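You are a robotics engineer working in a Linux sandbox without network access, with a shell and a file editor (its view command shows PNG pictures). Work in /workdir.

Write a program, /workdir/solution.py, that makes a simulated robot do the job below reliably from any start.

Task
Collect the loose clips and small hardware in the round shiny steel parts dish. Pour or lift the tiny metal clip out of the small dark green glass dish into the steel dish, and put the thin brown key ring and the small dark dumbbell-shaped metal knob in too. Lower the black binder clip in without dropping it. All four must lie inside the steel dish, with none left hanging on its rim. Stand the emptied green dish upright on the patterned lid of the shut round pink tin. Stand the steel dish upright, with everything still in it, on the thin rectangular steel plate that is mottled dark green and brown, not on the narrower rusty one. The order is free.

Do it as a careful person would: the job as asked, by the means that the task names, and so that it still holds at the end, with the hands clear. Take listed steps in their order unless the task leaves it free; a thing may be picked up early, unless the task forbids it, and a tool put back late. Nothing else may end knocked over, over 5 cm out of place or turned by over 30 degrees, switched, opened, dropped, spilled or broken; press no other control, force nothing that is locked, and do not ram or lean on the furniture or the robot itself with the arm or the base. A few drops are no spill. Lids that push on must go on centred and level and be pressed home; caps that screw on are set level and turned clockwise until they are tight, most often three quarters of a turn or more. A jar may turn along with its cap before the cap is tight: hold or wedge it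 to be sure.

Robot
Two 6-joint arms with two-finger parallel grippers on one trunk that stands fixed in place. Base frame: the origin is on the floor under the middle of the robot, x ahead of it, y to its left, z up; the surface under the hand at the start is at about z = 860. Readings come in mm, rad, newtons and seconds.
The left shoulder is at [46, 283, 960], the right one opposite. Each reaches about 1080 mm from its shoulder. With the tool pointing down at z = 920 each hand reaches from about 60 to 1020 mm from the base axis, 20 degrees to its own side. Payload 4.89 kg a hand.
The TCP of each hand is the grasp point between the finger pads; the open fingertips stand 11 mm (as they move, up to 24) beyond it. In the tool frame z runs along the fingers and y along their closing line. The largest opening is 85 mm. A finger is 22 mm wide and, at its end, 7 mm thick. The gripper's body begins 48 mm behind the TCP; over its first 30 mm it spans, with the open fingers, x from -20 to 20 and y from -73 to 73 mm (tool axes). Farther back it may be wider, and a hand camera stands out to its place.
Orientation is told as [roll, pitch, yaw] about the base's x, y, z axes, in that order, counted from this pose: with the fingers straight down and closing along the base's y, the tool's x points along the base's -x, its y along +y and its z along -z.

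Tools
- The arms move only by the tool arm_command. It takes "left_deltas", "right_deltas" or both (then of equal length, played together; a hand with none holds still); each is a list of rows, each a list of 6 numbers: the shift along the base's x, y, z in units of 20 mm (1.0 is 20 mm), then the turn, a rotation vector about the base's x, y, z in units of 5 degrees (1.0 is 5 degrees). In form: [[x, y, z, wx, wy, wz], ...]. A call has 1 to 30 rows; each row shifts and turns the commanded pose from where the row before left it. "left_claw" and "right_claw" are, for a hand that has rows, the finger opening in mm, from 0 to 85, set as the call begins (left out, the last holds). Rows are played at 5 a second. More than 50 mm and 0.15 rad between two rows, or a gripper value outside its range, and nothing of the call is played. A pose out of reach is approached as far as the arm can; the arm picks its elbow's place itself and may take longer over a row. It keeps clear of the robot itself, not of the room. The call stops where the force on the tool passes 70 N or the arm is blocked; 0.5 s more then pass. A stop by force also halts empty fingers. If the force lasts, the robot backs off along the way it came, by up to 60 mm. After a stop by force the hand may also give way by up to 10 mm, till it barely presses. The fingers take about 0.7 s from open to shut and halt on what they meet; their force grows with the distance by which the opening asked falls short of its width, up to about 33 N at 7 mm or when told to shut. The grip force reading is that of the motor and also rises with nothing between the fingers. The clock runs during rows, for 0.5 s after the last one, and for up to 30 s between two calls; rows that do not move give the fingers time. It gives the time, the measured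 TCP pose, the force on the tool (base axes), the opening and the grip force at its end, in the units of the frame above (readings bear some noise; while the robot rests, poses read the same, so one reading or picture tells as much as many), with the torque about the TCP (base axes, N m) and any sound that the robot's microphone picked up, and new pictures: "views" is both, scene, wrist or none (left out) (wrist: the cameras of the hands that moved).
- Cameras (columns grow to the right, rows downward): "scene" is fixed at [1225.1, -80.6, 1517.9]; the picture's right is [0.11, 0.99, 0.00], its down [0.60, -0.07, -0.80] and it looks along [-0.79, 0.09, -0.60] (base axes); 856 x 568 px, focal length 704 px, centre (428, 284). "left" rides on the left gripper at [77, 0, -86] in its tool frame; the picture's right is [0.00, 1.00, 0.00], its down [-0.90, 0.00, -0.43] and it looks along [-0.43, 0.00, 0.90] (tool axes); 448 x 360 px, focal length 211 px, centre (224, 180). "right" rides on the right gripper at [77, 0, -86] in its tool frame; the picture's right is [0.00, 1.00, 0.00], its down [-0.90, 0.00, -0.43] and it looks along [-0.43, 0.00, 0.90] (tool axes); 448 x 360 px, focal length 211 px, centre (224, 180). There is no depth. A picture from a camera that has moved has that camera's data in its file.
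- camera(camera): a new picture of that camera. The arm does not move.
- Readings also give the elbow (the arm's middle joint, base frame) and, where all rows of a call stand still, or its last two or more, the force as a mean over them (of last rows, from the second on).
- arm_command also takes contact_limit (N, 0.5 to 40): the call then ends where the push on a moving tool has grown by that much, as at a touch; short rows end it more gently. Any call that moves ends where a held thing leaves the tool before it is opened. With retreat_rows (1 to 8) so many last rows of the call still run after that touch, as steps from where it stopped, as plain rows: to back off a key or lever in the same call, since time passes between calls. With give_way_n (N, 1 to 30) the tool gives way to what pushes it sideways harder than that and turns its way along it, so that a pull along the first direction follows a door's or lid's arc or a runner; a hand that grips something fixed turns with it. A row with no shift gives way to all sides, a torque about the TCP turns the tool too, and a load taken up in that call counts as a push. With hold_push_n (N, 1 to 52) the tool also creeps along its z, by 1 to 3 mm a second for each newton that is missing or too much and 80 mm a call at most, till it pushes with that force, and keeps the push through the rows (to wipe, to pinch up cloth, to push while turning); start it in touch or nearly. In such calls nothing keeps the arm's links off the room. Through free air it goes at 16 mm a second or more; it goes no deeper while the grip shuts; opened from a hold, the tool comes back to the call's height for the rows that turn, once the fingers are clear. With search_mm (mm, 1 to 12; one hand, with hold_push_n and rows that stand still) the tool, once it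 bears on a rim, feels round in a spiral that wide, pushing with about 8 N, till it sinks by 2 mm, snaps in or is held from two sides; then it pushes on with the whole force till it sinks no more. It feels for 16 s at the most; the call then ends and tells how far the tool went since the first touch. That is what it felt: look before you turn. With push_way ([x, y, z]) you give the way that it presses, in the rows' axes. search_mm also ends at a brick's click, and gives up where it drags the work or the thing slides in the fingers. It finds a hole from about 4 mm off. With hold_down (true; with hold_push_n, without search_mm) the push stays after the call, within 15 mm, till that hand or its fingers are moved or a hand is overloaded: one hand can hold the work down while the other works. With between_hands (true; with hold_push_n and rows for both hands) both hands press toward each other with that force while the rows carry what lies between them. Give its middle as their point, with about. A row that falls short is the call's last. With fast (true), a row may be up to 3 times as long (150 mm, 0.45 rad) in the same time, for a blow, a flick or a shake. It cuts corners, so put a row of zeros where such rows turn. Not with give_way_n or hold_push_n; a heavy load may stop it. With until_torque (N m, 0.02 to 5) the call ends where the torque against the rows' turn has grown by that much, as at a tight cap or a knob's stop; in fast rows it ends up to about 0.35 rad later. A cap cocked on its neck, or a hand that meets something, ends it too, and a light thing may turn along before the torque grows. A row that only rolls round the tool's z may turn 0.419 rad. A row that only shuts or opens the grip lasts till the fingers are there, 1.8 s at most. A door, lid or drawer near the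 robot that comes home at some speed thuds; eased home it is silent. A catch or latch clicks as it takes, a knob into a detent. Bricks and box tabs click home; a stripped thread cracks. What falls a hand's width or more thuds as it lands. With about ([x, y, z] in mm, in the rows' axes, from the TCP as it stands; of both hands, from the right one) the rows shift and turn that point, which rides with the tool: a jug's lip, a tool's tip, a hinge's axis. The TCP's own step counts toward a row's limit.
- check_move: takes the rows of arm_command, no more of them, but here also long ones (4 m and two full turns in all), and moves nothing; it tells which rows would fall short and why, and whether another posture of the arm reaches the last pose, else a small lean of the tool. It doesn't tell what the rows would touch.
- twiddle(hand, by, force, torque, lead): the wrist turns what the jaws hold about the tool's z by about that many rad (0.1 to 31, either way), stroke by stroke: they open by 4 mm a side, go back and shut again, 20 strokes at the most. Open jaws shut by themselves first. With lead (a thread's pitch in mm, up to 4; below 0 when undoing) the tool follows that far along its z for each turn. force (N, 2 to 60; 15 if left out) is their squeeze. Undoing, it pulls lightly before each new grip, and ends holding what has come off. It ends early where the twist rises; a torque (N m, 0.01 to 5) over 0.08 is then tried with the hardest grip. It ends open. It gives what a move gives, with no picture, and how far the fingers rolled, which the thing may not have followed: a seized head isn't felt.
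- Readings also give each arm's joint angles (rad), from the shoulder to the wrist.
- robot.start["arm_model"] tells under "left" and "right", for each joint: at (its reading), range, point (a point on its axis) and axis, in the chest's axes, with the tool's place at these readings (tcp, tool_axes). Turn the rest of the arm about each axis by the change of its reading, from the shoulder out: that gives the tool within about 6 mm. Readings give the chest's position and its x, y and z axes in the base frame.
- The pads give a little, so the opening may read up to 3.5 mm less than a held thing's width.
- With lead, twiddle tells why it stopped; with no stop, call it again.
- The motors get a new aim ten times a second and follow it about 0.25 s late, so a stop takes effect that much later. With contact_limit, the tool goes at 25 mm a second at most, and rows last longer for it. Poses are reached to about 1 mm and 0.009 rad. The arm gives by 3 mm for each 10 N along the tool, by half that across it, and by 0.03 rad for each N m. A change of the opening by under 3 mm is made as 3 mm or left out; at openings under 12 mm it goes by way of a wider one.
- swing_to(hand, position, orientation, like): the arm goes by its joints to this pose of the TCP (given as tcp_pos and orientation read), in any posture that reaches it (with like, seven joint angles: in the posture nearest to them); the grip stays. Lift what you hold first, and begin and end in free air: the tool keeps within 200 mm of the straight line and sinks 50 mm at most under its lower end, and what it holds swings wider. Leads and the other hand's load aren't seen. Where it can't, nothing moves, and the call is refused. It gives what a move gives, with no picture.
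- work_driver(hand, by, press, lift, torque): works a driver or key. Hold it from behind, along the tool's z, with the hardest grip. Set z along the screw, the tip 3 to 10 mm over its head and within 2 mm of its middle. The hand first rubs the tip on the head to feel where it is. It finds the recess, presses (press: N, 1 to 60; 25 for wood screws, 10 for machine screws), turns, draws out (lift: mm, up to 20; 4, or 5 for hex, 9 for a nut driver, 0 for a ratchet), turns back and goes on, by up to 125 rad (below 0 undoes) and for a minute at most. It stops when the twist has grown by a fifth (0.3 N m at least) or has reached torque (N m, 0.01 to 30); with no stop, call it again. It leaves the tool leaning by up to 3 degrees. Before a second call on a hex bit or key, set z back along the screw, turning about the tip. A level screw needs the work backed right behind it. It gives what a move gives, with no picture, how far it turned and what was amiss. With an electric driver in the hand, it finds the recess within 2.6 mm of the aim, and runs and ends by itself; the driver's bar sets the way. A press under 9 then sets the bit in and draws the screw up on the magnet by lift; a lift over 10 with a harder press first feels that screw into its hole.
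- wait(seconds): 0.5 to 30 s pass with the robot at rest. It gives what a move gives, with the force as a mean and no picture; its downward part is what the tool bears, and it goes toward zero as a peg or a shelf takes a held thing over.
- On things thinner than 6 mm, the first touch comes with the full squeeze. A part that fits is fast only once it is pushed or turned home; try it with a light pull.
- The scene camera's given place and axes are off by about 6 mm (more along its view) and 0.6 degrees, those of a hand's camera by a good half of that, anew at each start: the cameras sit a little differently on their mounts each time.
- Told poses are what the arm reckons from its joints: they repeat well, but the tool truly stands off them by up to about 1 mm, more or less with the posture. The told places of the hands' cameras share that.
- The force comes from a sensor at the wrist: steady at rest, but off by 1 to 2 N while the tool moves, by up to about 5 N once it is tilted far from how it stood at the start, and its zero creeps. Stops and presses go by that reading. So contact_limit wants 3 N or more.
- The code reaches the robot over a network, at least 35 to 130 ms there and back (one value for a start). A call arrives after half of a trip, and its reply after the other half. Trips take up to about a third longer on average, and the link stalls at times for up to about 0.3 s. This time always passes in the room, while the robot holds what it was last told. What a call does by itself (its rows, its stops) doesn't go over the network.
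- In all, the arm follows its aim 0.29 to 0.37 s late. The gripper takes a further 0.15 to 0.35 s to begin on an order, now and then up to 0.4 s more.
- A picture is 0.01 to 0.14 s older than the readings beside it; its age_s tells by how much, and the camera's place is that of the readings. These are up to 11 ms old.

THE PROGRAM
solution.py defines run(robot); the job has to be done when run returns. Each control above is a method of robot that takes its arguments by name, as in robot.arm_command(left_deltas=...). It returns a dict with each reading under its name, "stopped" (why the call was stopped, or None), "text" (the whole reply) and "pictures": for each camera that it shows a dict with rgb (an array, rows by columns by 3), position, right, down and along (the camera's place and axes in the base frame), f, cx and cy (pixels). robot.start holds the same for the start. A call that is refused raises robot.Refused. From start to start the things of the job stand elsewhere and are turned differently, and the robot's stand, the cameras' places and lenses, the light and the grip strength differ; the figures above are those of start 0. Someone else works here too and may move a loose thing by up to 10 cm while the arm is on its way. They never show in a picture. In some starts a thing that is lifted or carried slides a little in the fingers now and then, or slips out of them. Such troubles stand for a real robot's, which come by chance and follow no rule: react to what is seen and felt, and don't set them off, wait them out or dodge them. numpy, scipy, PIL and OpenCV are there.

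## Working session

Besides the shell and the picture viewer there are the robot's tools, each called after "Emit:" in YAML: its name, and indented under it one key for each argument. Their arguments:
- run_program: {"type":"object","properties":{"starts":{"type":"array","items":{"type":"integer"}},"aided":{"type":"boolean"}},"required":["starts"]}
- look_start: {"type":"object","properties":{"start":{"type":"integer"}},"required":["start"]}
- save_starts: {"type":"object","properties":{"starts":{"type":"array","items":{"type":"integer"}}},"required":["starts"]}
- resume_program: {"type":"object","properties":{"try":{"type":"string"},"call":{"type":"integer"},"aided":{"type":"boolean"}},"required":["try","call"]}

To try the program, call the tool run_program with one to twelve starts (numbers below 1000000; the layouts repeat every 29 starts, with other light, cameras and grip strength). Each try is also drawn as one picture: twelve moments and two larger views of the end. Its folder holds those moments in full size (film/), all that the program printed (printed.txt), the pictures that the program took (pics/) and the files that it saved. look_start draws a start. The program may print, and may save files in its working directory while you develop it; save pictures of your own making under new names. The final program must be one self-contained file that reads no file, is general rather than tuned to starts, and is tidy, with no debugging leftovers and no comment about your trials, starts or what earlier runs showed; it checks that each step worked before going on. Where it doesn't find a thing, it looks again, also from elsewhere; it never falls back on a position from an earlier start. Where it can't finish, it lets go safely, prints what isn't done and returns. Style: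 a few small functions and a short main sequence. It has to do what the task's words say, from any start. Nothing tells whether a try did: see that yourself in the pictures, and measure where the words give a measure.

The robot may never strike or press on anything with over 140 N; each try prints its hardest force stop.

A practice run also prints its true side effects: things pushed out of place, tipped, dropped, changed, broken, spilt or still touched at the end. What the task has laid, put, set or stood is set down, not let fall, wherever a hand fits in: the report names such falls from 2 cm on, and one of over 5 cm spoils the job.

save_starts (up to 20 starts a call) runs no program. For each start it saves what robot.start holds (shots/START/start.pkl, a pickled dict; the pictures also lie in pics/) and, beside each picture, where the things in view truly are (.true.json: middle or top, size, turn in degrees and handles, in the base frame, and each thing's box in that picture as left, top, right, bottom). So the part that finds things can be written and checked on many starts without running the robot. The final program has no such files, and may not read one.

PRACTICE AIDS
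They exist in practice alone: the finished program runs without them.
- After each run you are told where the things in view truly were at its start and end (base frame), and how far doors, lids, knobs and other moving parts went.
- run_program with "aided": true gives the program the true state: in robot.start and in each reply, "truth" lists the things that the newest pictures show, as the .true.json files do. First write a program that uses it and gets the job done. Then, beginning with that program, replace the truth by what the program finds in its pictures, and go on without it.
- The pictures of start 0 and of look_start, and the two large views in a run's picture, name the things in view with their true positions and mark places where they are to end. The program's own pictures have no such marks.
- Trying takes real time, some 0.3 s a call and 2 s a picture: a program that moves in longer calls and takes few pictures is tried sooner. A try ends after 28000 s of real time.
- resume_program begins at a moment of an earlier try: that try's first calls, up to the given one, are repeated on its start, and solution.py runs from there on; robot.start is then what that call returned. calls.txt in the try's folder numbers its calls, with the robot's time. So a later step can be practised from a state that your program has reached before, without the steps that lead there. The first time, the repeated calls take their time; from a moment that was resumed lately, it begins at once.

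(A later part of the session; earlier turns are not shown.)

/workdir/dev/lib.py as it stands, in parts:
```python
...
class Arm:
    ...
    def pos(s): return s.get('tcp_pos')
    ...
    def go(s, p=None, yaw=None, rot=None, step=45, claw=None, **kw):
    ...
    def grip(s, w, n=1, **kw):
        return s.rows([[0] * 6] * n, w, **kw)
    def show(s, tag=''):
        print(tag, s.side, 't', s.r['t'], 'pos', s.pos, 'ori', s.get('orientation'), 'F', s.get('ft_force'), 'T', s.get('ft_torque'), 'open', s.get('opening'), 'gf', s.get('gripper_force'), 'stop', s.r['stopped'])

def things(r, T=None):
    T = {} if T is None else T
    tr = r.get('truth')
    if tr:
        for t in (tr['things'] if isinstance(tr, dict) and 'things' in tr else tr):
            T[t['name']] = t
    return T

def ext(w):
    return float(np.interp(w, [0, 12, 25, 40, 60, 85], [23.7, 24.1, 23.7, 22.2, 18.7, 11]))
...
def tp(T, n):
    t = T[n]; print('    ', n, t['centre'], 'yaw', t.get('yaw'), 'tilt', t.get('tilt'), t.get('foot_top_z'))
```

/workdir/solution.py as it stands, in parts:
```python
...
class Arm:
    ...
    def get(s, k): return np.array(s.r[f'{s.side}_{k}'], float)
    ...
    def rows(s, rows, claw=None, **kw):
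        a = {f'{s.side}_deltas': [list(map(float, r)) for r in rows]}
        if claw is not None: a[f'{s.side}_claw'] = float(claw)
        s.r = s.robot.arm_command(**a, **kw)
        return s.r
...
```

```bash
cd /workdir; cut -c1-170 runs/004_start4/printed.txt | head -56; ls runs/004_start4/pics/*.png
```

```text
probe 22 left t 12.8 pos [549.6 219.3 888.7] ori [0. 0. 0.] F [-0.1  1.   0.7] T [-0.12  0.03  0.02] open 0.0 gf 29.2 stop stopped in row 12 (left hand): the force on the
probe 26 left t 17.6 pos [549.6 222.8 888.5] ori [0. 0. 0.] F [1.2 0.9 0.4] T [-0.13  0.15  0.02] open 0.0 gf 26.4 stop stopped in row 11 (left hand): the force on the to
probe 30 left t 22.4 pos [549.9 226.8 890.1] ori [0. 0. 0.] F [1.2 1.1 0. ] T [-0.17  0.16  0.02] open 0.0 gf 29.6 stop stopped in row 11 (left hand): the force on the to
probe 32 left t 27.0 pos [549.9 228.9 890.3] ori [0. 0. 0.] F [1.  0.9 1. ] T [-0.14  0.1   0.01] open 0.0 gf 28.7 stop stopped in row 10 (left hand): the force on the to
probe 34 left t 31.0 pos [550.5 231.  895.7] ori [0. 0. 0.] F [1.2 1.2 0.6] T [-0.17  0.16  0.02] open 0.0 gf 28.6 stop stopped in row 7 (left hand): the force on the too
probe 36 left t 34.8 pos [550.  233.3 896.1] ori [0. 0. 0.] F [ 1.1  0.3 -0.3] T [-0.02  0.14  0.02] open 0.0 gf 28.2 stop stopped in row 6 (left hand): the force on the 
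probe 38 left t 38.7 pos [550.5 235.  895.9] ori [0. 0. 0.] F [1.1 1.4 0.3] T [-0.17  0.15  0.02] open 0.0 gf 28.9 stop stopped in row 7 (left hand): the force on the too
probe 40 left t 42.6 pos [550.6 237.  896. ] ori [0. 0. 0.] F [1.  0.2 1.2] T [-0.02  0.12  0.02] open 0.0 gf 26.0 stop stopped in row 7 (left hand): the force on the too
probe 42 left t 46.6 pos [550.1 239.  896. ] ori [0. 0. 0.] F [ 0.7  0.9 -0.5] T [-0.11  0.09  0.03] open 0.0 gf 28.9 stop stopped in row 7 (left hand): the force on the 
probe 44 left t 50.4 pos [549.6 240.4 896.1] ori [0. 0. 0.] F [1.1 1.8 0.1] T [-0.24  0.14  0.03] open 0.0 gf 29.0 stop stopped in row 6 (left hand): the force on the too
probe 48 left t 54.4 pos [550.5 245.  895.4] ori [0. 0. 0.] F [1.2 0.5 0.2] T [-0.07  0.2   0.03] open 0.0 gf 28.8 stop stopped in row 7 (left hand): the force on the too
probe 52 left t 58.6 pos [550.3 249.1 894.1] ori [0. 0. 0.] F [-0.1  1.6 -0.3] T [-0.17 -0.04  0.02] open 0.0 gf 28.5 stop stopped in row 8 (left hand): the force on the 
     dark green dish [550.0, 200.0, 866.0] yaw 90.0 tilt 0 [860.0, 872.0]
down 0 left t 66.9 pos [550.2 237.8 888.8] ori [-0.002  0.     0.   ] F [0.6 1.4 0.7] T [-0.18  0.07  0.02] open 21.9 gf 0.1 stop stopped in row 19 (left hand): the force
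shut left t 70.0 pos [550.  237.6 890.2] ori [ 0.003 -0.002 -0.002] F [0.1 1.1 0.2] T [-0.19  0.04  0.01] open 9.3 gf 35.9 stop None
     dark green dish [550.0, 198.0, 866.0] yaw 90.0 tilt 0 [860.0, 873.0]
lifted left t 73.5 pos [549.8 237.7 919.5] ori [ 0.002  0.    -0.002] F [ 1.3  1.  -1.8] T [-0.09  0.19  0.01] open 8.4 gf 36.1 stop None
     dark green dish [550.0, 200.0, 887.0] yaw 90.0 tilt 11 [873.0, 902.0]
set left t 75.6 pos [550.6 237.8 905.4] ori [ 0.002  0.    -0.002] F [ 0.7  0.3 -1.4] T [0.01 0.1  0.02] open 8.4 gf 35.4 stop stopped in row 7 (left hand): the force on 
     dark green dish [550.0, 201.0, 866.0] yaw 90.0 tilt 0 [860.0, 872.0]
down 15 left t 86.8 pos [549.8 245.5 887.2] ori [-0.26   0.     0.005] F [0.1 1.6 0.3] T [-0.2  -0.01  0.04] open 21.6 gf 0.1 stop stopped in row 19 (left hand): the forc
shut left t 89.7 pos [549.8 245.5 888.1] ori [-0.267  0.002 -0.004] F [ 0.4  0.5 -0.4] T [-0.12  0.06  0.02] open 8.4 gf 35.7 stop None
     dark green dish [550.0, 201.0, 866.0] yaw 90.0 tilt 0 [860.0, 873.0]
lifted left t 93.2 pos [549.8 245.6 917.5] ori [-0.263  0.     0.005] F [ 1.   0.3 -2.5] T [ 0.01  0.11 -0.02] open 8.4 gf 36.0 stop None
     dark green dish [550.0, 201.0, 896.0] yaw 90.0 tilt 0 [889.0, 902.0]
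set left t 96.0 pos [550.1 245.5 888.7] ori [-0.262  0.002 -0.004] F [ 0.7  1.  -1.9] T [-0.09  0.08  0.02] open 8.4 gf 35.8 stop None
     dark green dish [550.0, 201.0, 866.0] yaw 90.0 tilt 0 [860.0, 872.0]
down 30 left t 105.9 pos [550.9 250.6 888.6] ori [-0.525  0.003  0.   ] F [ 0.6  1.1 -0.2] T [-0.16  0.02  0.05] open 21.6 gf 0.1 stop stopped in row 16 (left hand): the 
shut left t 108.8 pos [551.  251.1 891.6] ori [-0.52  -0.009  0.   ] F [-0.7  2.2  4. ] T [-0.26 -0.03  0.04] open 0.0 gf 28.9 stop None
     dark green dish [550.0, 196.0, 867.0] yaw 88.0 tilt 1 [860.0, 873.0]
lifted left t 112.4 pos [550.5 251.1 919.2] ori [-0.525  0.004  0.   ] F [-0.1  0.9 -1.3] T [-0.19 -0.05  0.05] open 0.0 gf 29.2 stop None
     dark green dish [550.0, 196.0, 866.0] yaw 88.0 tilt 0 [860.0, 872.0]
set left t 115.5 pos [551.5 250.8 892.2] ori [-0.525  0.004  0.   ] F [ 0.7  0.5 -0.9] T [-0.12  0.05  0.03] open 0.0 gf 28.8 stop stopped in row 10 (left hand): the forc
     dark green dish [550.0, 196.0, 866.0] yaw 88.0 tilt 0 [860.0, 872.0]
down 45 left t 125.9 pos [550.3 250.4 888.4] ori [-0.782 -0.002 -0.002] F [ 0.3  0.9 -0.4] T [-0.3  -0.05  0.09] open 21.6 gf 0.1 stop stopped in row 15 (left hand): the 
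shut left t 128.6 pos [550.2 250.5 889.6] ori [-0.791  0.    -0.002] F [-0.1  0.6 -2.5] T [-0.3  -0.07  0.07] open 0.0 gf 29.2 stop None
     dark green dish [550.0, 191.0, 866.0] yaw 88.0 tilt 0 [860.0, 872.0]
lifted left t 132.1 pos [550.  250.8 919.9] ori [-0.782  0.005  0.007] F [-0.1  0.8 -2. ] T [-0.28 -0.04  0.05] open 0.0 gf 29.0 stop None
     dark green dish [550.0, 191.0, 866.0] yaw 88.0 tilt 0 [860.0, 872.0]
set left t 135.4 pos [550.1 250.7 888.9] ori [-0.784 -0.005 -0.004] F [ 0.6  0.7 -1.4] T [-0.22  0.01  0.04] open 0.0 gf 28.8 stop stopped in row 11 (left hand): the forc
     steel parts dish [372.0, 43.0, 881.0] yaw -124.0 tilt 0 [860.0, 902.0]
down 0 right t 147.8 pos [372.6 -24.4 897.8] ori [0.002 0.    0.005] F [-0.5  0.4  0.3] T [-0.05 -0.06  0.02] open 30.0 gf 0.0 stop None
shut right t 149.5 pos [372.5 -23.3 900.5] ori [ 0.032 -0.001  0.016] F [-2.7  1.5  6.7] T [0.82 0.06 0.33] open 10.5 gf 35.3 stop None
     steel parts dish [374.0, 44.0, 882.0] yaw -126.0 tilt 1 [859.0, 905.0]
lifted right t 153.1 pos [372.6 -23.4 929.8] ori [-0.007 -0.002 -0.009] F [-0.3  2.5  5.3] T [0.75 0.09 0.08] open 3.3 gf 31.8 stop None
     steel parts dish [376.0, 38.0, 893.0] yaw -130.0 tilt 18 [841.0, 944.0]
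set right t 154.3 pos [372.7 -23.4 930.2] ori [-0.005  0.    -0.007] F [0.3 1.8 2.9] T [0.52 0.05 0.03] open 3.3 gf 31.8 stop stopped in row 3 (right hand): the force on 
     steel parts dish [375.0, 30.0, 881.0] yaw -129.0 tilt 0 [860.0, 902.0]
down 8 right t 163.7 pos [374.5 -39.9 896.8] ori [ 0.138 -0.005  0.003] F [-0.2  0.1  0.8] T [-0.04  0.    0.  ] open 30.0 gf 0.0 stop None
shut right t 165.7 pos [375.8 -38.9 900.8] ori [ 0.171 -0.007  0.004] F [-0.3  1.8  7.7] T [ 0.85  0.02 -0.02] open 6.0 gf 34.4 stop None
     steel parts dish [375.0, 29.0, 882.0] yaw -128.0 tilt 2 [858.0, 907.0]
lifted right t 169.2 pos [374.4 -39.6 927.5] ori [ 0.105  0.    -0.004] F [-0.1  0.4 -2.1] T [-0.25  0.   -0.01] open 2.7 gf 31.3 stop None
     steel parts dish [374.0, 25.0, 896.0] yaw -129.0 tilt 14 [851.0, 941.0]
set right t 171.0 pos [376.  -39.5 916.8] ori [ 0.131  0.003 -0.002] F [ 0.   1.  -0.6] T [-0.14 -0.03 -0.01] open 2.7 gf 31.5 stop stopped in row 6 (right hand): the for
     steel parts dish [375.0, 21.0, 881.0] yaw -129.0 tilt 0 [860.0, 902.0]
down 16 right t 180.7 pos [374.4 -52.4 897.3] ori [ 0.274 -0.004  0.   ] F [-0.5 -0.1  1.4] T [-0.02 -0.06 -0.01] open 30.0 gf 0.1 stop None
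runs/004_start4/pics/000_left.png
runs/004_start4/pics/000_right.png
runs/004_start4/pics/000_scene.png
runs/004_start4/pics/001_left.png
runs/004_start4/pics/027_left.png
runs/004_start4/pics/049_left.png
runs/004_start4/pics/052_left.png
runs/004_start4/pics/057_left.png
runs/004_start4/pics/060_left.png
runs/004_start4/pics/060_scene.png
runs/004_start4/pics/065_left.png
runs/004_start4/pics/070_left.png
runs/004_start4/pics/072_left.png
runs/004_start4/pics/072_scene.png
runs/004_start4/pics/077_left.png
runs/004_start4/pics/082_left.png
runs/004_start4/pics/084_left.png
runs/004_start4/pics/084_scene.png
runs/004_start4/pics/089_left.png
runs/004_start4/pics/094_left.png
runs/004_start4/pics/096_left.png
runs/004_start4/pics/096_scene.png
runs/004_start4/pics/102_right.png
runs/004_start4/pics/105_right.png
runs/004_start4/pics/108_right.png
runs/004_start4/pics/108_scene.png
runs/004_start4/pics/112_right.png
runs/004_start4/pics/116_right.png
runs/004_start4/pics/118_right.png
runs/004_start4/pics/118_scene.png
runs/004_start4/pics/122_right.png
runs/004_start4/pics/126_right.png
runs/004_start4/pics/128_right.png
runs/004_start4/pics/128_scene.png
```

```bash
cd /workdir; cat > dev/e3.py <<'EOF'
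def wrap(a, m=180): return (a + m / 2) % m - m / 2
def run(robot):
    T = things(robot.start)
    L, R = Arm(robot, 'left'), Arm(robot, 'right')
    def see(a, n):
        c = np.array(T[n]['centre'])
        a.go([c[0], c[1], max(a.pos[2], 960)], views='wrist'); things(a.r, T); tp(T, n)
        return np.array(T[n]['centre']), T[n]['yaw']
    def trial(a, n, off, dyaw, w0, w1, zfloor, up=0):
        c, yaw = see(a, n)
        d = Rot.from_euler('z', yaw, degrees=True).apply([off[0], off[1], 0])
        y = wrap(yaw + dyaw)
        p = np.array([c[0] + d[0], c[1] + d[1], zfloor + ext(w0)])
        a.go(p + [0, 0, 60], y, claw=w0)
        a.go(p + [0, 0, 8], y, views='wrist')
        a.go(p - [0, 0, 4], y, step=1.5, contact_limit=3); a.show('down %s %s' % (n, off))
        a.go(a.pos + [0, 0, ext(w1) - ext(w0) + up], y)
        a.grip(0, 2); a.show('shut')
        p = a.pos
        a.go(p + [0, 0, 30], y, step=8)
        a.grip(0, 3, views='wrist'); a.show('lifted'); things(a.r, T); tp(T, n)
        a.go(p + [0, 0, -2], y, step=4, contact_limit=4); a.show('set')
        a.grip(w0, 2)
        a.go(a.pos + [0, 0, 60], y)
    R.go([*T['key ring']['centre'][:2], 1000], 0)
    for off, w0, w1 in (((-15, 0), 42, 25), ((-8, 0), 42, 25), ((2, 2), 36, 20), ((12, -3), 25, 4), ((20, -3), 25, 7)):
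        trial(R, 'key ring', off, 0, w0, w1, 860)
    R.go([*T['binder clip']['centre'][:2], 1000], 0)
    for off in ((0, -10), (0, -5)):
        trial(R, 'binder clip', off, 90, 62, 41, 862, 1)
    R.go([400, -350, 1000], 0)
    L.go([*T['metal clip']['centre'][:2], 1000], 0)
    for off, dy in (((0, 0), 43), ((0, 0), 0), ((0, 0), 90)):
        trial(L, 'metal clip', off, dy, 36, 12, 865, 0.3)
    L.go([*T['metal knob']['centre'][:2], 1020], -90)
    trial(L, 'metal knob', (0, 0), 0.01, 40, 22, 860, 1)
    L.go([*T['metal knob']['centre'][:2], 1020], -90)
    c = T['steel parts dish']['centre']
    L.go([c[0], c[1], 1020], 0, claw=0, views='wrist'); things(L.r, T); c = T['steel parts dish']['centre']
    for r in (0, 30, 44, 48, 52, 56, 58, 60, 62, 64, 66, 70, 76, 80, 84):
        L.go([c[0], c[1] + r - 7, 935], 0)
        L.go([c[0], c[1] + r - 7, 882], 0, step=4, contact_limit=3, views='wrist'); L.show('probe %d' % r); things(L.r, T); tp(T, 'steel parts dish')
        L.go([*L.pos[:2], 935], 0)
        c = T['steel parts dish']['centre']
EOF
cat dev/lib.py dev/e3.py > solution.py
```

```text
(no output)
```

Emit:
run_program:
  starts: [11]
  aided: true

```text
start 11: the program ran to its end; ended at 242 s after 173 calls; force stops 0; side effects: none; picture: runs/005_start11/film.png
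truly, at the start (base frame, mm): binder clip middle [724.0, -295.0, 871.0], turned 96.0 degrees; steel parts dish middle [447.0, 8.0, 881.0], turned -94.0 degrees; metal clip middle [550.0, 200.0, 868.0], turned 90.0 degrees; key ring middle [527.0, -211.0, 864.0], turned -163.0 degrees; metal knob middle [716.0, 151.0, 871.0], turned 90.0 degrees; dark green dish middle [550.0, 200.0, 866.0], turned 90.0 degrees; tin lid middle [682.0, 323.0, 876.0], turned 90.0 degrees; green steel plate middle [708.0, -328.0, 861.0], turned 85.0 degrees; scale pan middle [695.0, 25.0, 972.0], slid to 0.0 (shut 0.0, open 20.0); long bolt middle [711.0, -87.0, 868.0], turned 90.0 degrees; gasket eye middle [757.0, -126.0, 871.0], turned 88.0 degrees; spring scale middle [716.0, 23.0, 904.0], turned 84.0 degrees; clip handle middle [736.0, -294.0, 873.0], turned to -0.0 degrees (shut 0.0, open 32.0); clip jaw middle [547.0, 197.0, 872.0], turned to -0.0 degrees (shut 0.0, open 25.0); thin white lead middle [777.0, -106.0, 868.0]; thin white lead middle [780.0, -105.0, 868.0]
truly, at the end (base frame, mm): binder clip middle [725.0, -296.0, 871.0], turned 97.0 degrees; steel parts dish middle [427.0, -41.0, 881.0], turned -92.0 degrees; metal clip middle [560.0, 213.0, 868.0], turned 61.0 degrees; key ring middle [521.0, -199.0, 864.0], turned -153.0 degrees; metal knob middle [717.0, 150.0, 871.0], turned 88.0 degrees; dark green dish middle [550.0, 200.0, 866.0], turned 90.0 degrees; tin lid middle [682.0, 323.0, 876.0], turned 90.0 degrees; green steel plate middle [708.0, -328.0, 861.0], turned 85.0 degrees; clip jaw middle [556.0, 212.0, 872.0], turned to -0.0 degrees (shut 0.0, open 25.0); scale pan middle [695.0, 25.0, 972.0], slid to 0.0 (shut 0.0, open 20.0); round steel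 block middle [692.0, 101.0, 877.0], turned 90.0 degrees; spring scale middle [716.0, 23.0, 904.0], turned 84.0 degrees; hinge leaf middle [650.0, -452.0, 862.0], turned 98.0 degrees; hinge leaf middle [638.0, -488.0, 862.0], turned 76.0 degrees; long bolt middle [711.0, -87.0, 868.0], turned 90.0 degrees; hinge leaf middle [651.0, -524.0, 862.0], turned 110.0 degrees
truly, parts that move: scale pan slides from 0 (shut) to 20 (open) mm: 0 at the start, 0 to 0 on the way, 0 at the end; clip handle turns from 0 (shut) to 32 (open) degrees: -0 at the start, -0 to -0 on the way, -0 at the end; clip jaw turns from 0 (shut) to 25 (open) degrees: -0 at the start, -0 to -0 on the way, -0 at the end; up key slides from 0 (shut) to 1 (open) mm: -0 at the start, -0 to -0 on the way, -0 at the end; preset store key slides from 0 (shut) to 1 (open) mm: -0 at the start, -0 to -0 on the way, -0 at the end
.04] open 0.0 gf 28.3 stop stopped in row 10 (left hand): the force on the tool changed by as much as was asked; the commanded pose now lies on the row's line, as far along as the tool got
     steel parts dish [426.0, -42.0, 881.0] yaw -92.0 tilt 0 [860.0, 902.0]
probe 64 left t 225.4 pos [425.9  14.8 913.7] ori [-0.005  0.004  0.004] F [-0.3 -0.5 -0.5] T [ 0.06 -0.03 -0.01] open 0.0 gf 28.5 stop stopped in row 8 (left hand): the force on the tool changed by as much as was asked; the commanded pose now lies on the row's line, as far along as the tool got
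     steel parts dish [427.0, -42.0, 881.0] yaw -92.0 tilt 0 [860.0, 902.0]
probe 66 left t 229.0 pos [427.2  16.5 917.2] ori [ 0.004 -0.001  0.004] F [-0.1 -1.8 -1. ] T [ 0.27  0.   -0.01] open 0.0 gf 27.8 stop stopped in row 7 (left hand): the force on the tool changed by as much as was asked; the commanded pose now lies on the row's line, as far along as the tool got
     steel parts dish [427.0, -41.0, 881.0] yaw -92.0 tilt 0 [860.0, 902.0]
probe 70 left t 232.2 pos [427.3  22.2 924.2] ori [ 0.003 -0.002  0.004] F [-0.7 -0.2 -1.4] T [ 0.01 -0.08  0.  ] open 0.0 gf 28.0 stop stopped in row 5 (left hand): the force on the tool changed by as much as was asked; the commanded pose now lies on the row's line, as far along as the tool got
     steel parts dish [427.0, -41.0, 881.0] yaw -92.0 tilt 0 [860.0, 902.0]
probe 76 left t 235.3 pos [427.3  27.4 926.3] ori [ 0.004 -0.002  0.003] F [ 0.5 -0.9 -0.7] T [ 0.07  0.05 -0.01] open 0.0 gf 28.0 stop stopped in row 4 (left hand): the force on the tool changed by as much as was asked; the commanded pose now lies on the row's line, as far along as the tool got
     steel parts dish [427.0, -41.0, 881.0] yaw -92.0 tilt 0 [860.0, 902.0]
probe 80 left t 238.4 pos [427.6  31.9 926.4] ori [0.    0.005 0.003] F [-0.1 -0.6  0.4] T [ 0.09 -0.03 -0.02] open 0.0 gf 28.2 stop stopped in row 5 (left hand): the force on the tool changed by as much as was asked; the commanded pose now lies on the row's line, as far along as the tool got
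     steel parts dish [427.0, -41.0, 881.0] yaw -92.0 tilt 0 [860.0, 902.0]
probe 84 left t 241.6 pos [427.9  35.7 926.3] ori [ 0.     0.005 -0.005] F [ 0.4 -0.3  0.1] T [ 0.03  0.   -0.01] open 0.0 gf 28.5 stop stopped in row 4 (left hand): the force on the tool changed by as much as was asked; the commanded pose now lies on the row's line, as far along as the tool got
     steel parts dish [427.0, -41.0, 881.0] yaw -92.0 tilt 0 [860.0, 902.0]
```

```bash
cd /workdir; sed -e 's/stop stopped in row.*/STOP/; s/ ori \[[^]]*\]//; s/stop None//' runs/005_start11/printed.txt | cut -c1-150 | head -108
```

```text
     key ring [527.0, -211.0, 864.0] yaw -163.0 tilt 0 [860.0, 869.0]
down key ring (-15, 0) right t 7.2 pos [ 541.5 -206.5  881.7] F [-0.2 -0.1  0.9] T [ 0.02 -0.05 -0.01] open 42.0 gf 0.1 STOP
shut right t 9.6 pos [ 541.6 -206.6  884.8] F [-1.   0.3  2.9] T [-0.04 -0.13  0.02] open 0.0 gf 24.8 
lifted right t 11.8 pos [ 541.5 -206.7  902.5] F [-0.3 -0.9 -1. ] T [ 0.12 -0.06 -0.02] open 0.0 gf 28.3 
     key ring [519.0, -204.0, 864.0] yaw 178.0 tilt 0 [860.0, 869.0]
set right t 13.7 pos [ 541.7 -206.3  885.1] F [-0.2  0.1  1.2] T [-0.01 -0.05  0.01] open 0.0 gf 24.7 STOP
     key ring [520.0, -204.0, 864.0] yaw 178.0 tilt 0 [860.0, 869.0]
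down key ring (-8, 0) right t 21.8 pos [ 527.4 -204.   881.7] F [-0.2 -0.7  0.1] T [ 0.09 -0.06  0.  ] open 42.0 gf 0.0 STOP
shut right t 24.2 pos [ 528.3 -204.9  889.2] F [-2.9 -2.3 13.6] T [ 0.1  -0.08  0.01] open 8.8 gf 34.5 
lifted right t 26.9 pos [ 527.7 -204.3  913.1] F [-0.3 -0.2 -0.6] T [ 0.04 -0.05 -0.02] open 2.0 gf 28.8 
     key ring [519.0, -199.0, 883.0] yaw 179.0 tilt 53 [866.0, 899.0]
set right t 28.3 pos [ 527.8 -204.3  905.2] F [-0.6  0.2  1. ] T [-0.09 -0.13  0.  ] open 2.0 gf 28.6 STOP
     key ring [518.0, -207.0, 864.0] yaw -177.0 tilt 0 [860.0, 869.0]
down key ring (2, 2) right t 36.5 pos [ 516.4 -208.7  882.2] F [-0.1  0.2 -0.4] T [-0.03  0.    0.01] open 36.0 gf 0.0 STOP
shut right t 38.9 pos [ 517.  -209.6  888.7] F [-3.2 -3.5 13.9] T [ 0.22 -0.18  0.01] open 9.6 gf 35.0 
lifted right t 41.7 pos [ 516.3 -208.9  913.5] F [-0.2 -0.3 -0.1] T [ 0.04 -0.04 -0.02] open 3.6 gf 30.5 
     key ring [519.0, -202.0, 888.0] yaw -161.0 tilt 37 [872.0, 903.0]
set right t 43.6 pos [ 517.2 -209.9  895.5] F [-0.1  0.2  2. ] T [-0.02 -0.08 -0.01] open 3.6 gf 29.8 STOP
     key ring [522.0, -205.0, 864.0] yaw -161.0 tilt 0 [860.0, 869.0]
down key ring (12, -3) right t 50.8 pos [ 509.3 -206.4  890.2] F [ 0.1 -0.4  0.3] T [0.02 0.   0.  ] open 24.8 gf 0.5 STOP
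shut right t 53.0 pos [ 508.9 -205.5  890.6] F [ 0.1 -0.5  0.2] T [ 0.08 -0.01 -0.01] open 0.0 gf 27.7 
lifted right t 55.7 pos [ 509.7 -205.6  920. ] F [-0.5  0.4 -0.7] T [-0.06 -0.08  0.  ] open 0.0 gf 28.2 
     key ring [521.0, -202.0, 864.0] yaw -158.0 tilt 0 [860.0, 869.0]
set right t 57.9 pos [ 508.7 -205.3  889.3] F [-0.4  1.   0.6] T [-0.16 -0.06  0.01] open 0.0 gf 27.9 
     key ring [521.0, -203.0, 864.0] yaw -159.0 tilt 0 [860.0, 869.0]
down key ring (20, -3) right t 65.5 pos [ 501.8 -206.9  883.2] F [-0.4  0.3  0.5] T [-0.04 -0.06  0.01] open 24.8 gf 0.4 STOP
shut right t 67.9 pos [ 501.7 -206.8  883.6] F [-0.3  0.2  1.2] T [ 0.01 -0.01 -0.01] open 8.5 gf 34.5 
lifted right t 70.6 pos [ 501.4 -206.7  913.5] F [-0.1 -0.2 -0.2] T [ 0.03 -0.02 -0.01] open 8.5 gf 34.5 
     key ring [520.0, -199.0, 895.0] yaw -152.0 tilt 1 [889.0, 900.0]
set right t 73.1 pos [ 501.7 -206.9  883.5] F [-0.1  0.4  0.8] T [-0.05 -0.04  0.01] open 8.5 gf 34.5 STOP
     binder clip [724.0, -295.0, 871.0] yaw 96.0 tilt 0 [862.0, 880.0]
down binder clip (0, -10) right t 82.5 pos [ 734.  -294.2  879.7] F [-0.1  0.2  0.7] T [-0.04  0.    0.01] open 62.0 gf 0.7 STOP
shut right t 85.5 pos [ 733.4 -293.8  884.6] F [ 0.1  0.  -0.1] T [0.   0.03 0.  ] open 50.1 gf 34.9 
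lifted right t 88.1 pos [ 733.8 -293.8  914.1] F [-0.3 -0.5 -0.4] T [ 0.06 -0.04 -0.01] open 50.1 gf 34.5 
     binder clip [724.0, -295.0, 901.0] yaw 96.0 tilt 0 [891.0, 910.0]
set right t 90.7 pos [ 733.8 -294.   884.7] F [-1.2  0.4  1.6] T [-0.06 -0.18  0.01] open 50.1 gf 34.9 STOP
     binder clip [725.0, -295.0, 871.0] yaw 97.0 tilt 0 [862.0, 880.0]
down binder clip (0, -5) right t 98.2 pos [ 730.6 -294.7  879.4] F [-0.9  0.   0.9] T [ 0.   -0.13  0.01] open 62.8 gf 0.2 STOP
shut right t 101.3 pos [ 730.1 -294.8  883.9] F [-0.5  0.3 -0.5] T [-0.05 -0.08  0.  ] open 50.1 gf 34.9 
lifted right t 103.9 pos [ 730.3 -295.   914. ] F [-0.6  0.1 -1.3] T [-0.02 -0.09 -0.02] open 50.1 gf 34.6 
     binder clip [725.0, -295.0, 901.0] yaw 97.0 tilt 1 [891.0, 911.0]
set right t 106.6 pos [ 730.7 -295.   883.8] F [0.1 0.  1.2] T [-0.01 -0.02  0.01] open 50.1 gf 34.8 STOP
     metal clip [550.0, 200.0, 868.0] yaw 90.0 tilt 0 [865.0, 871.0]
down metal clip (0, 0) left t 118.9 pos [550.3 199.9 888.3] F [-0.3 -0.1 -0.4] T [-0.01 -0.04 -0.02] open 36.4 gf 0.1 STOP
shut left t 121.4 pos [550.2 200.2 892.3] F [ 0.4 -0.5  4.1] T [-0.03  0.03  0.  ] open 8.5 gf 34.5 
lifted left t 124.1 pos [550.  200.4 919.9] F [ 0.3 -0.2 -1.2] T [ 0.01  0.06 -0.01] open 8.5 gf 34.8 
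     metal clip [552.0, 203.0, 896.0] yaw 92.0 tilt 3 [892.0, 900.0]
set left t 126.5 pos [550.  200.1 892.4] F [0.  0.2 0. ] T [-0.03  0.01  0.01] open 8.5 gf 35.3 STOP
     metal clip [553.0, 203.0, 868.0] yaw 92.0 tilt 0 [865.0, 871.0]
down metal clip (0, 0) left t 134.9 pos [553.8 203.4 888.5] F [-0.2 -0.5 -0.7] T [ 0.05 -0.01  0.  ] open 36.0 gf 0.0 STOP
shut left t 137.3 pos [553.9 203.2 891.8] F [ 0.  -0.7  1.5] T [ 0.08 -0.05 -0.01] open 8.5 gf 34.6 
lifted left t 140.0 pos [553.1 203.4 920.1] F [-0.2  0.3 -0.8] T [-0.03 -0.01  0.  ] open 8.5 gf 34.7 
     metal clip [557.0, 207.0, 896.0] yaw 51.0 tilt 3 [893.0, 900.0]
set left t 142.5 pos [554.2 203.7 891.9] F [-0.1  0.5  0.2] T [-0.07 -0.02  0.01] open 8.5 gf 34.3 STOP
     metal clip [558.0, 207.0, 868.0] yaw 51.0 tilt 0 [865.0, 871.0]
down metal clip (0, 0) left t 150.0 pos [558.4 206.4 895.6] F [ 0.2 -0.3 -0.6] T [0.01 0.05 0.  ] open 36.0 gf 0.0 STOP
shut left t 152.3 pos [558.1 206.1 897.3] F [ 0.2 -0.5 -0.7] T [ 0.07  0.03 -0.02] open 0.0 gf 28.2 
lifted left t 155.0 pos [558.5 206.3 927.4] F [ 0.  -0.4 -0.8] T [ 0.06  0.01 -0.03] open 0.0 gf 28.0 
     metal clip [557.0, 210.0, 868.0] yaw 65.0 tilt 0 [865.0, 871.0]
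set left t 157.6 pos [558.3 206.3 897.1] F [ 0.2 -0.6  0. ] T [ 0.07  0.03 -0.01] open 0.0 gf 24.8 STOP
     metal knob [716.0, 151.0, 871.0] yaw 90.0 tilt 0 [860.0, 882.0]
down metal knob (0, 0) left t 167.1 pos [716.6 151.  883.5] F [ 0.4 -0.4 -0.3] T [ 0.06  0.06 -0.02] open 40.0 gf 0.0 STOP
shut left t 169.6 pos [716.5 150.9 886. ] F [ 0.5  0.  -0.9] T [-0.01  0.06 -0.02] open 22.0 gf 35.1 
lifted left t 172.2 pos [716.1 150.9 915.9] F [ 0.  -0.4 -1.2] T [ 0.07  0.   -0.03] open 22.0 gf 35.2 
     metal knob [717.0, 151.0, 901.0] yaw 88.0 tilt 0 [890.0, 912.0]
set left t 174.7 pos [716.1 151.  886. ] F [ 0.5 -0.6  0. ] T [0.08 0.04 0.01] open 22.0 gf 35.2 STOP
probe 0 left t 185.4 pos [4.470e+02 3.000e-01 8.983e+02] F [0.2 0.2 0. ] T [-0.07  0.01  0.  ] open 0.0 gf 24.4 STOP
     steel parts dish [426.0, -43.0, 881.0] yaw -93.0 tilt 0 [860.0, 902.0]
probe 30 left t 190.0 pos [425.7 -20.  898.5] F [ 0.4 -0.7 -0.2] T [0.08 0.04 0.  ] open 0.0 gf 28.2 STOP
     steel parts dish [426.0, -43.0, 881.0] yaw -93.0 tilt 0 [860.0, 902.0]
probe 44 left t 194.5 pos [426.6  -6.1 898.5] F [-0.1 -0.4  0.4] T [ 0.05  0.05 -0.01] open 0.0 gf 28.1 STOP
     steel parts dish [426.0, -43.0, 881.0] yaw -93.0 tilt 0 [860.0, 902.0]
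probe 48 left t 199.1 pos [425.5  -2.2 898.5] F [ 0.1 -0.3 -0.5] T [0.05 0.   0.  ] open 0.0 gf 27.2 STOP
     steel parts dish [426.0, -43.0, 881.0] yaw -93.0 tilt 0 [860.0, 902.0]
probe 52 left t 203.8 pos [426.3   1.8 898.5] F [-0.4 -1.2  0.1] T [ 0.15  0.   -0.03] open 0.0 gf 28.7 STOP
     steel parts dish [426.0, -43.0, 881.0] yaw -93.0 tilt 0 [860.0, 902.0]
probe 56 left t 208.4 pos [425.7   6.6 898.5] F [ 0.7 -0.6 -0.1] T [0.06 0.06 0.  ] open 0.0 gf 26.3 STOP
     steel parts dish [426.0, -43.0, 881.0] yaw -93.0 tilt 0 [860.0, 902.0]
probe 58 left t 212.9 pos [425.6   7.2 898.5] F [-0.1 -0.2  0. ] T [-0.04  0.    0.  ] open 0.0 gf 28.1 STOP
     steel parts dish [426.0, -43.0, 881.0] yaw -93.0 tilt 0 [860.0, 902.0]
probe 60 left t 217.4 pos [426.4   9.9 900.7] F [-0.2 -0.4 -0.9] T [-0.06 -0.07 -0.03] open 0.0 gf 28.3 STOP
     steel parts dish [426.0, -43.0, 881.0] yaw -93.0 tilt 0 [860.0, 902.0]
probe 62 left t 221.7 pos [425.7  11.9 905.4] F [ 0.1 -0.9 -0.6] T [ 0.   -0.04 -0.04] open 0.0 gf 28.3 STOP
     steel parts dish [426.0, -42.0, 881.0] yaw -92.0 tilt 0 [860.0, 902.0]
probe 64 left t 225.4 pos [425.9  14.8 913.7] F [-0.3 -0.5 -0.5] T [ 0.06 -0.03 -0.01] open 0.0 gf 28.5 STOP
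     steel parts dish [427.0, -42.0, 881.0] yaw -92.0 tilt 0 [860.0, 902.0]
probe 66 left t 229.0 pos [427.2  16.5 917.2] F [-0.1 -1.8 -1. ] T [ 0.27  0.   -0.01] open 0.0 gf 27.8 STOP
     steel parts dish [427.0, -41.0, 881.0] yaw -92.0 tilt 0 [860.0, 902.0]
probe 70 left t 232.2 pos [427.3  22.2 924.2] F [-0.7 -0.2 -1.4] T [ 0.01 -0.08  0.  ] open 0.0 gf 28.0 STOP
     steel parts dish [427.0, -41.0, 881.0] yaw -92.0 tilt 0 [860.0, 902.0]
probe 76 left t 235.3 pos [427.3  27.4 926.3] F [ 0.5 -0.9 -0.7] T [ 0.07  0.05 -0.01] open 0.0 gf 28.0 STOP
     steel parts dish [427.0, -41.0, 881.0] yaw -92.0 tilt 0 [860.0, 902.0]
probe 80 left t 238.4 pos [427.6  31.9 926.4] F [-0.1 -0.6  0.4] T [ 0.09 -0.03 -0.02] open 0.0 gf 28.2 STOP
     steel parts dish [427.0, -41.0, 881.0] yaw -92.0 tilt 0 [860.0, 902.0]
probe 84 left t 241.6 pos [427.9  35.7 926.3] F [ 0.4 -0.3  0.1] T [ 0.03  0.   -0.01] open 0.0 gf 28.5 STOP
     steel parts dish [427.0, -41.0, 881.0] yaw -92.0 tilt 0 [860.0, 902.0]
```

```bash
cd /workdir; df -h . | tail -1; cat > dev/motion0.py <<'EOF'
import numpy as np, cv2, pickle
from scipy.spatial.transform import Rotation

TABLE = 860.0
DATA = []
TRUTH = {}
NAMES = {'binder': 'binder clip', 'ring': 'key ring', 'clip': 'metal clip', 'knob': 'metal knob', 'steel': 'steel parts dish',
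         'green': 'dark green dish', 'tin': 'tin lid', 'plate': 'green steel plate', 'scale': 'scale pan'}

def record(tag, r):
    tr = r.get('truth') or []
    for t in tr:
        old = TRUTH.get(t['name'])
        if old and t['name'] in NAMES.values() and np.hypot(*(np.array(old['centre']) - t['centre'])[:2]) > 8:
            print('   moved', t['name'], old['centre'], '->', t['centre'], 'tilt', t.get('tilt'), 'at', tag, r['t'])
        TRUTH[t['name']] = t
    for cam, p in r.get('pictures', {}).items():
        q = {k: v for k, v in p.items() if k != 'rgb'}
        q['png'] = cv2.imencode('.png', p['rgb'])[1]
        DATA.append(dict(tag=tag, cam=cam, pic=q, truth=dict(TRUTH), seen=[t['name'] for t in tr], read={k: v for k, v in r.items() if k not in ('pictures', 'text', 'truth', 'arm_model')}))

def turned(v, deg):
    c, s = np.cos(np.radians(deg)), np.sin(np.radians(deg))
    return np.asarray(v, float) @ np.array([[c, s], [-s, c]])
def wrap(a, m=360): return (a + m / 2) % m - m / 2
def reach(w): return float(np.interp(w, [0, 12, 25, 40, 60, 85], [23.7, 24.1, 23.7, 22.2, 18.7, 11]))
def attitude(yaw, lean): return Rotation.from_euler('xyz', [lean, 0, yaw], degrees=True)

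class Hand:
    def __init__(s, robot, side):
        s.robot, s.side, s.r = robot, side, robot.start
        s.sign = 1 if side == 'left' else -1
    def read(s, k): return np.array(s.r[f'{s.side}_{k}'], float)
    @property
    def pos(s): return s.read('tcp_pos')
    @property
    def opening(s): return float(s.read('opening'))
    def play(s, rows, claw=None, **kw):
        if claw is not None: kw[f'{s.side}_claw'] = float(claw)
        for i in range(0, len(rows), 30):
            s.r = s.robot.arm_command(**{f'{s.side}_deltas': np.asarray(rows[i:i + 30], float).tolist()}, **kw)
            if s.r['stopped']:
                if 'as was asked' not in s.r['stopped']: print('   STOP', s.r['t'], s.pos, s.opening, s.r['stopped'], '|', s.r['text'].splitlines()[-3:])
                break
        return s.r['stopped']
    def move(s, pos, yaw=None, lean=None, step=45, **kw):
        now = np.degrees(s.read('orientation'))
        goal = np.array([now[0] if lean is None else lean, 0, now[2] if yaw is None else yaw])
        d = np.asarray(pos, float) - s.pos
        n = int(max(1, np.ceil(np.linalg.norm(d) / step), np.ceil(np.linalg.norm(goal - now) / 8)))
        way = Rotation.from_euler('xyz', np.linspace(now, goal, n + 1), degrees=True)
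        turns = (way[1:] * way[:-1].inv()).as_rotvec(degrees=True)
        return s.play(np.c_[np.tile(d / n / 20, (n, 1)), turns / 5], **kw)
    def lift_to(s, z, **kw): return s.move([*s.pos[:2], z], **kw)
    def grip(s, w): s.play(np.zeros((2, 6)), w)
    def look(s, tag):
        r = s.robot.camera(camera=s.side)
        record(tag, r)
    def show(s, tag=''):
        print(tag, s.side, 't', s.r['t'], 'pos', s.pos, 'F', s.read('ft_force'), 'T', s.read('ft_torque'), 'open', s.opening, 'gf', s.read('gripper_force'), 'STOP' if s.r['stopped'] else '')

# grasp point and tool yaw in the truth's frame; opening before; held width; tip clearance; slot; slot yaw
PARTS = {'binder': ((0, -12), 90, 64, 50, 1.0, (12, 13), 90),
         'ring': ((22, -3.5), 0, 26, 8.5, 0.2, (-31, 19), 90),
         'clip': ((0, 0), 43, 30, 8.5, 2.5, (-4, -20), 90),
         'knob': ((0, 0), 0, 38, 22, 1.0, (24, -21), 90)}

def true(n):
    t = TRUTH[NAMES[n]]
    return np.array(t['centre'][:2]), t.get('yaw'), t
def travel(h, xy, yaw=0, z=1030, **kw):
    if h.pos[2] < 1020: h.lift_to(1030)
    h.move([*xy, z], yaw, 0, **kw)
def overview(h, n):
    for _ in range(2):
        c = true(n)[0]
        travel(h, c + [47, 0], claw=85); h.look('over ' + n)
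        if np.linalg.norm(true(n)[0] - c) < 10: break
def pick(h, n):
    off, dy, w0, w1, up, slot, syaw = PARTS[n]
    overview(h, n)
    for _ in range(3):
        c, yaw, t = true(n)
        print(' pick', n, t)
        g = c + turned(off, yaw)
        y = wrap(yaw + dy, 180)
        if n == 'knob' and y > 60: y -= 180
        if h.pos[2] > 1000: h.move([*g, 1030], y, claw=w0)
        h.move([*g, TABLE + 55 + reach(w0)], y, claw=w0); h.look('close ' + n)
        if np.linalg.norm(true(n)[0] - c) < 4: break
    h.lift_to(TABLE + 14 + reach(w0) + (14 if n in ('binder', 'knob') else 5), step=15)
    h.move([*g, TABLE - 3 + reach(w0)], y, step=2, contact_limit=3); h.show('down ' + n)
    h.lift_to(h.pos[2] + reach(w1) - reach(w0) + up)
    h.grip(0); h.show('shut')
    h.lift_to(TABLE + 48 + reach(w1) + up, step=12); h.show('lifted')
    flip = abs(wrap(y - yaw - dy)) > 90
    return h.opening > 2, flip
def drop_in(h, n, flip):
    off, dy, w0, w1, up, slot, syaw = PARTS[n]
    yaw = {'binder': -90, 'ring': 90}.get(n)
    yaw = np.copysign(90, h.read('orientation')[2]) if yaw is None else -yaw if flip else yaw
    z = h.pos[2]
    if n == 'knob':
        if h.move([h.pos[0] - 130, h.pos[1], z], step=20): return False
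    for _ in range(3):
        c = true('steel')[0]
        if h.move([*(c + slot), z], yaw, step=20): return False
        h.look('hold ' + n); print('   held', true(n)[2], h.opening)
        if np.linalg.norm(true('steel')[0] - c) < 4: break
    h.move([*(c + slot), 870 + reach(w1)], yaw, step=3, contact_limit=3); h.show('set ' + n)
    if h.opening < 2: return False
    h.grip(w1 + 8)
    h.lift_to(TABLE + 60 + reach(w1), step=12); h.look('put ' + n); print('   put', true(n)[2], true(n)[0] - true('steel')[0])
    return True
def move_dish(h, n, onto, r, ztip, lean, w0, ztop):
    overview(h, onto)
    overview(h, n)
    lean = -h.sign * lean
    ax = attitude(0, lean).apply([0, 0, -1.])
    for _ in range(3):
        c = true(n)[0]
        p = np.array([c[0], c[1] + h.sign * r, ztip]) - ax * 24
        h.move(p - ax * 50, 0, lean, claw=w0); h.look('close ' + n)
        if np.linalg.norm(true(n)[0] - c) < 4: break
    h.move(p + ax * (4 if n == 'green' else 0), step=3, contact_limit=3); h.show('down ' + n)
    if n == 'green': h.lift_to(h.pos[2] + .8)
    h.grip(0); h.show('shut')
    p = h.pos; off = p[:2] - c
    z = p[2] + ztop + 14 + (6 if n == 'steel' else 0)
    h.lift_to(z, step=6); h.show('lifted'); h.look('lifted ' + n); print('   held', true(n)[2])
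    if h.opening < 1.5: return False
    for stand in (1, 0):
        for _ in range(3):
            c = true(onto)[0]
            d = c + off - h.pos[:2]
            goal = c + off - stand * d / np.linalg.norm(d) * min(np.linalg.norm(d), 110 if n == 'green' else 170)
            if h.move([*goal, z], step=15): return False
            h.look(f'carry{stand} ' + n); print('   held', true(n)[2], h.opening)
            if np.linalg.norm(true(onto)[0] - c) < 4: break
    h.lift_to(p[2] + ztop - 5, step=2, contact_limit=5); h.show('set ' + n)
    h.grip(w0)
    h.move(h.pos - ax * 50, step=10)
    overview(h, n); print('   put', true(n)[2], true(n)[0] - true(onto)[0])
    return True
def park(h): travel(h, [400, h.sign * 380], z=1080)

def run(robot):
    try:
        record('start', robot.start)
        L, R = Hand(robot, 'left'), Hand(robot, 'right')
        for x in (400, 640):
            for h in (L, R):
                h.move([x, h.sign * 230, 1080], 0, 0); h.look('survey')
        park(L)
        for n in ('binder', 'ring', 'clip', 'knob'):
            h = R if n in ('binder', 'ring') else L
            if n == 'clip': park(R)
            for attempt in range(3):
                ok, flip = pick(h, n)
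                if ok and drop_in(h, n, flip): break
                print('FAILED', n); h.look('lost ' + n); print('   lost', true(n)[2])
            if n in ('ring', 'knob'): overview(h, 'steel')
        for attempt in range(3):
            if move_dish(L, 'green', 'tin', 38, 866, 15, 24, 19): break
            print('FAILED green'); L.grip(30); L.look('lost green'); print('   lost', true('green')[2])
        park(L)
        for attempt in range(3):
            if move_dish(R, 'steel', 'plate', 64, 881, 20, 22, 2): break
            print('FAILED steel'); R.grip(30); R.look('lost steel'); print('   lost', true('steel')[2])
        park(R)
        record('end', robot.camera(camera='scene'))
    finally:
        pickle.dump(DATA, open('data.pkl', 'wb'))
EOF
cp dev/motion0.py solution.py
```

```text
/dev/vda        252G  1.6G   80G   2% /
```

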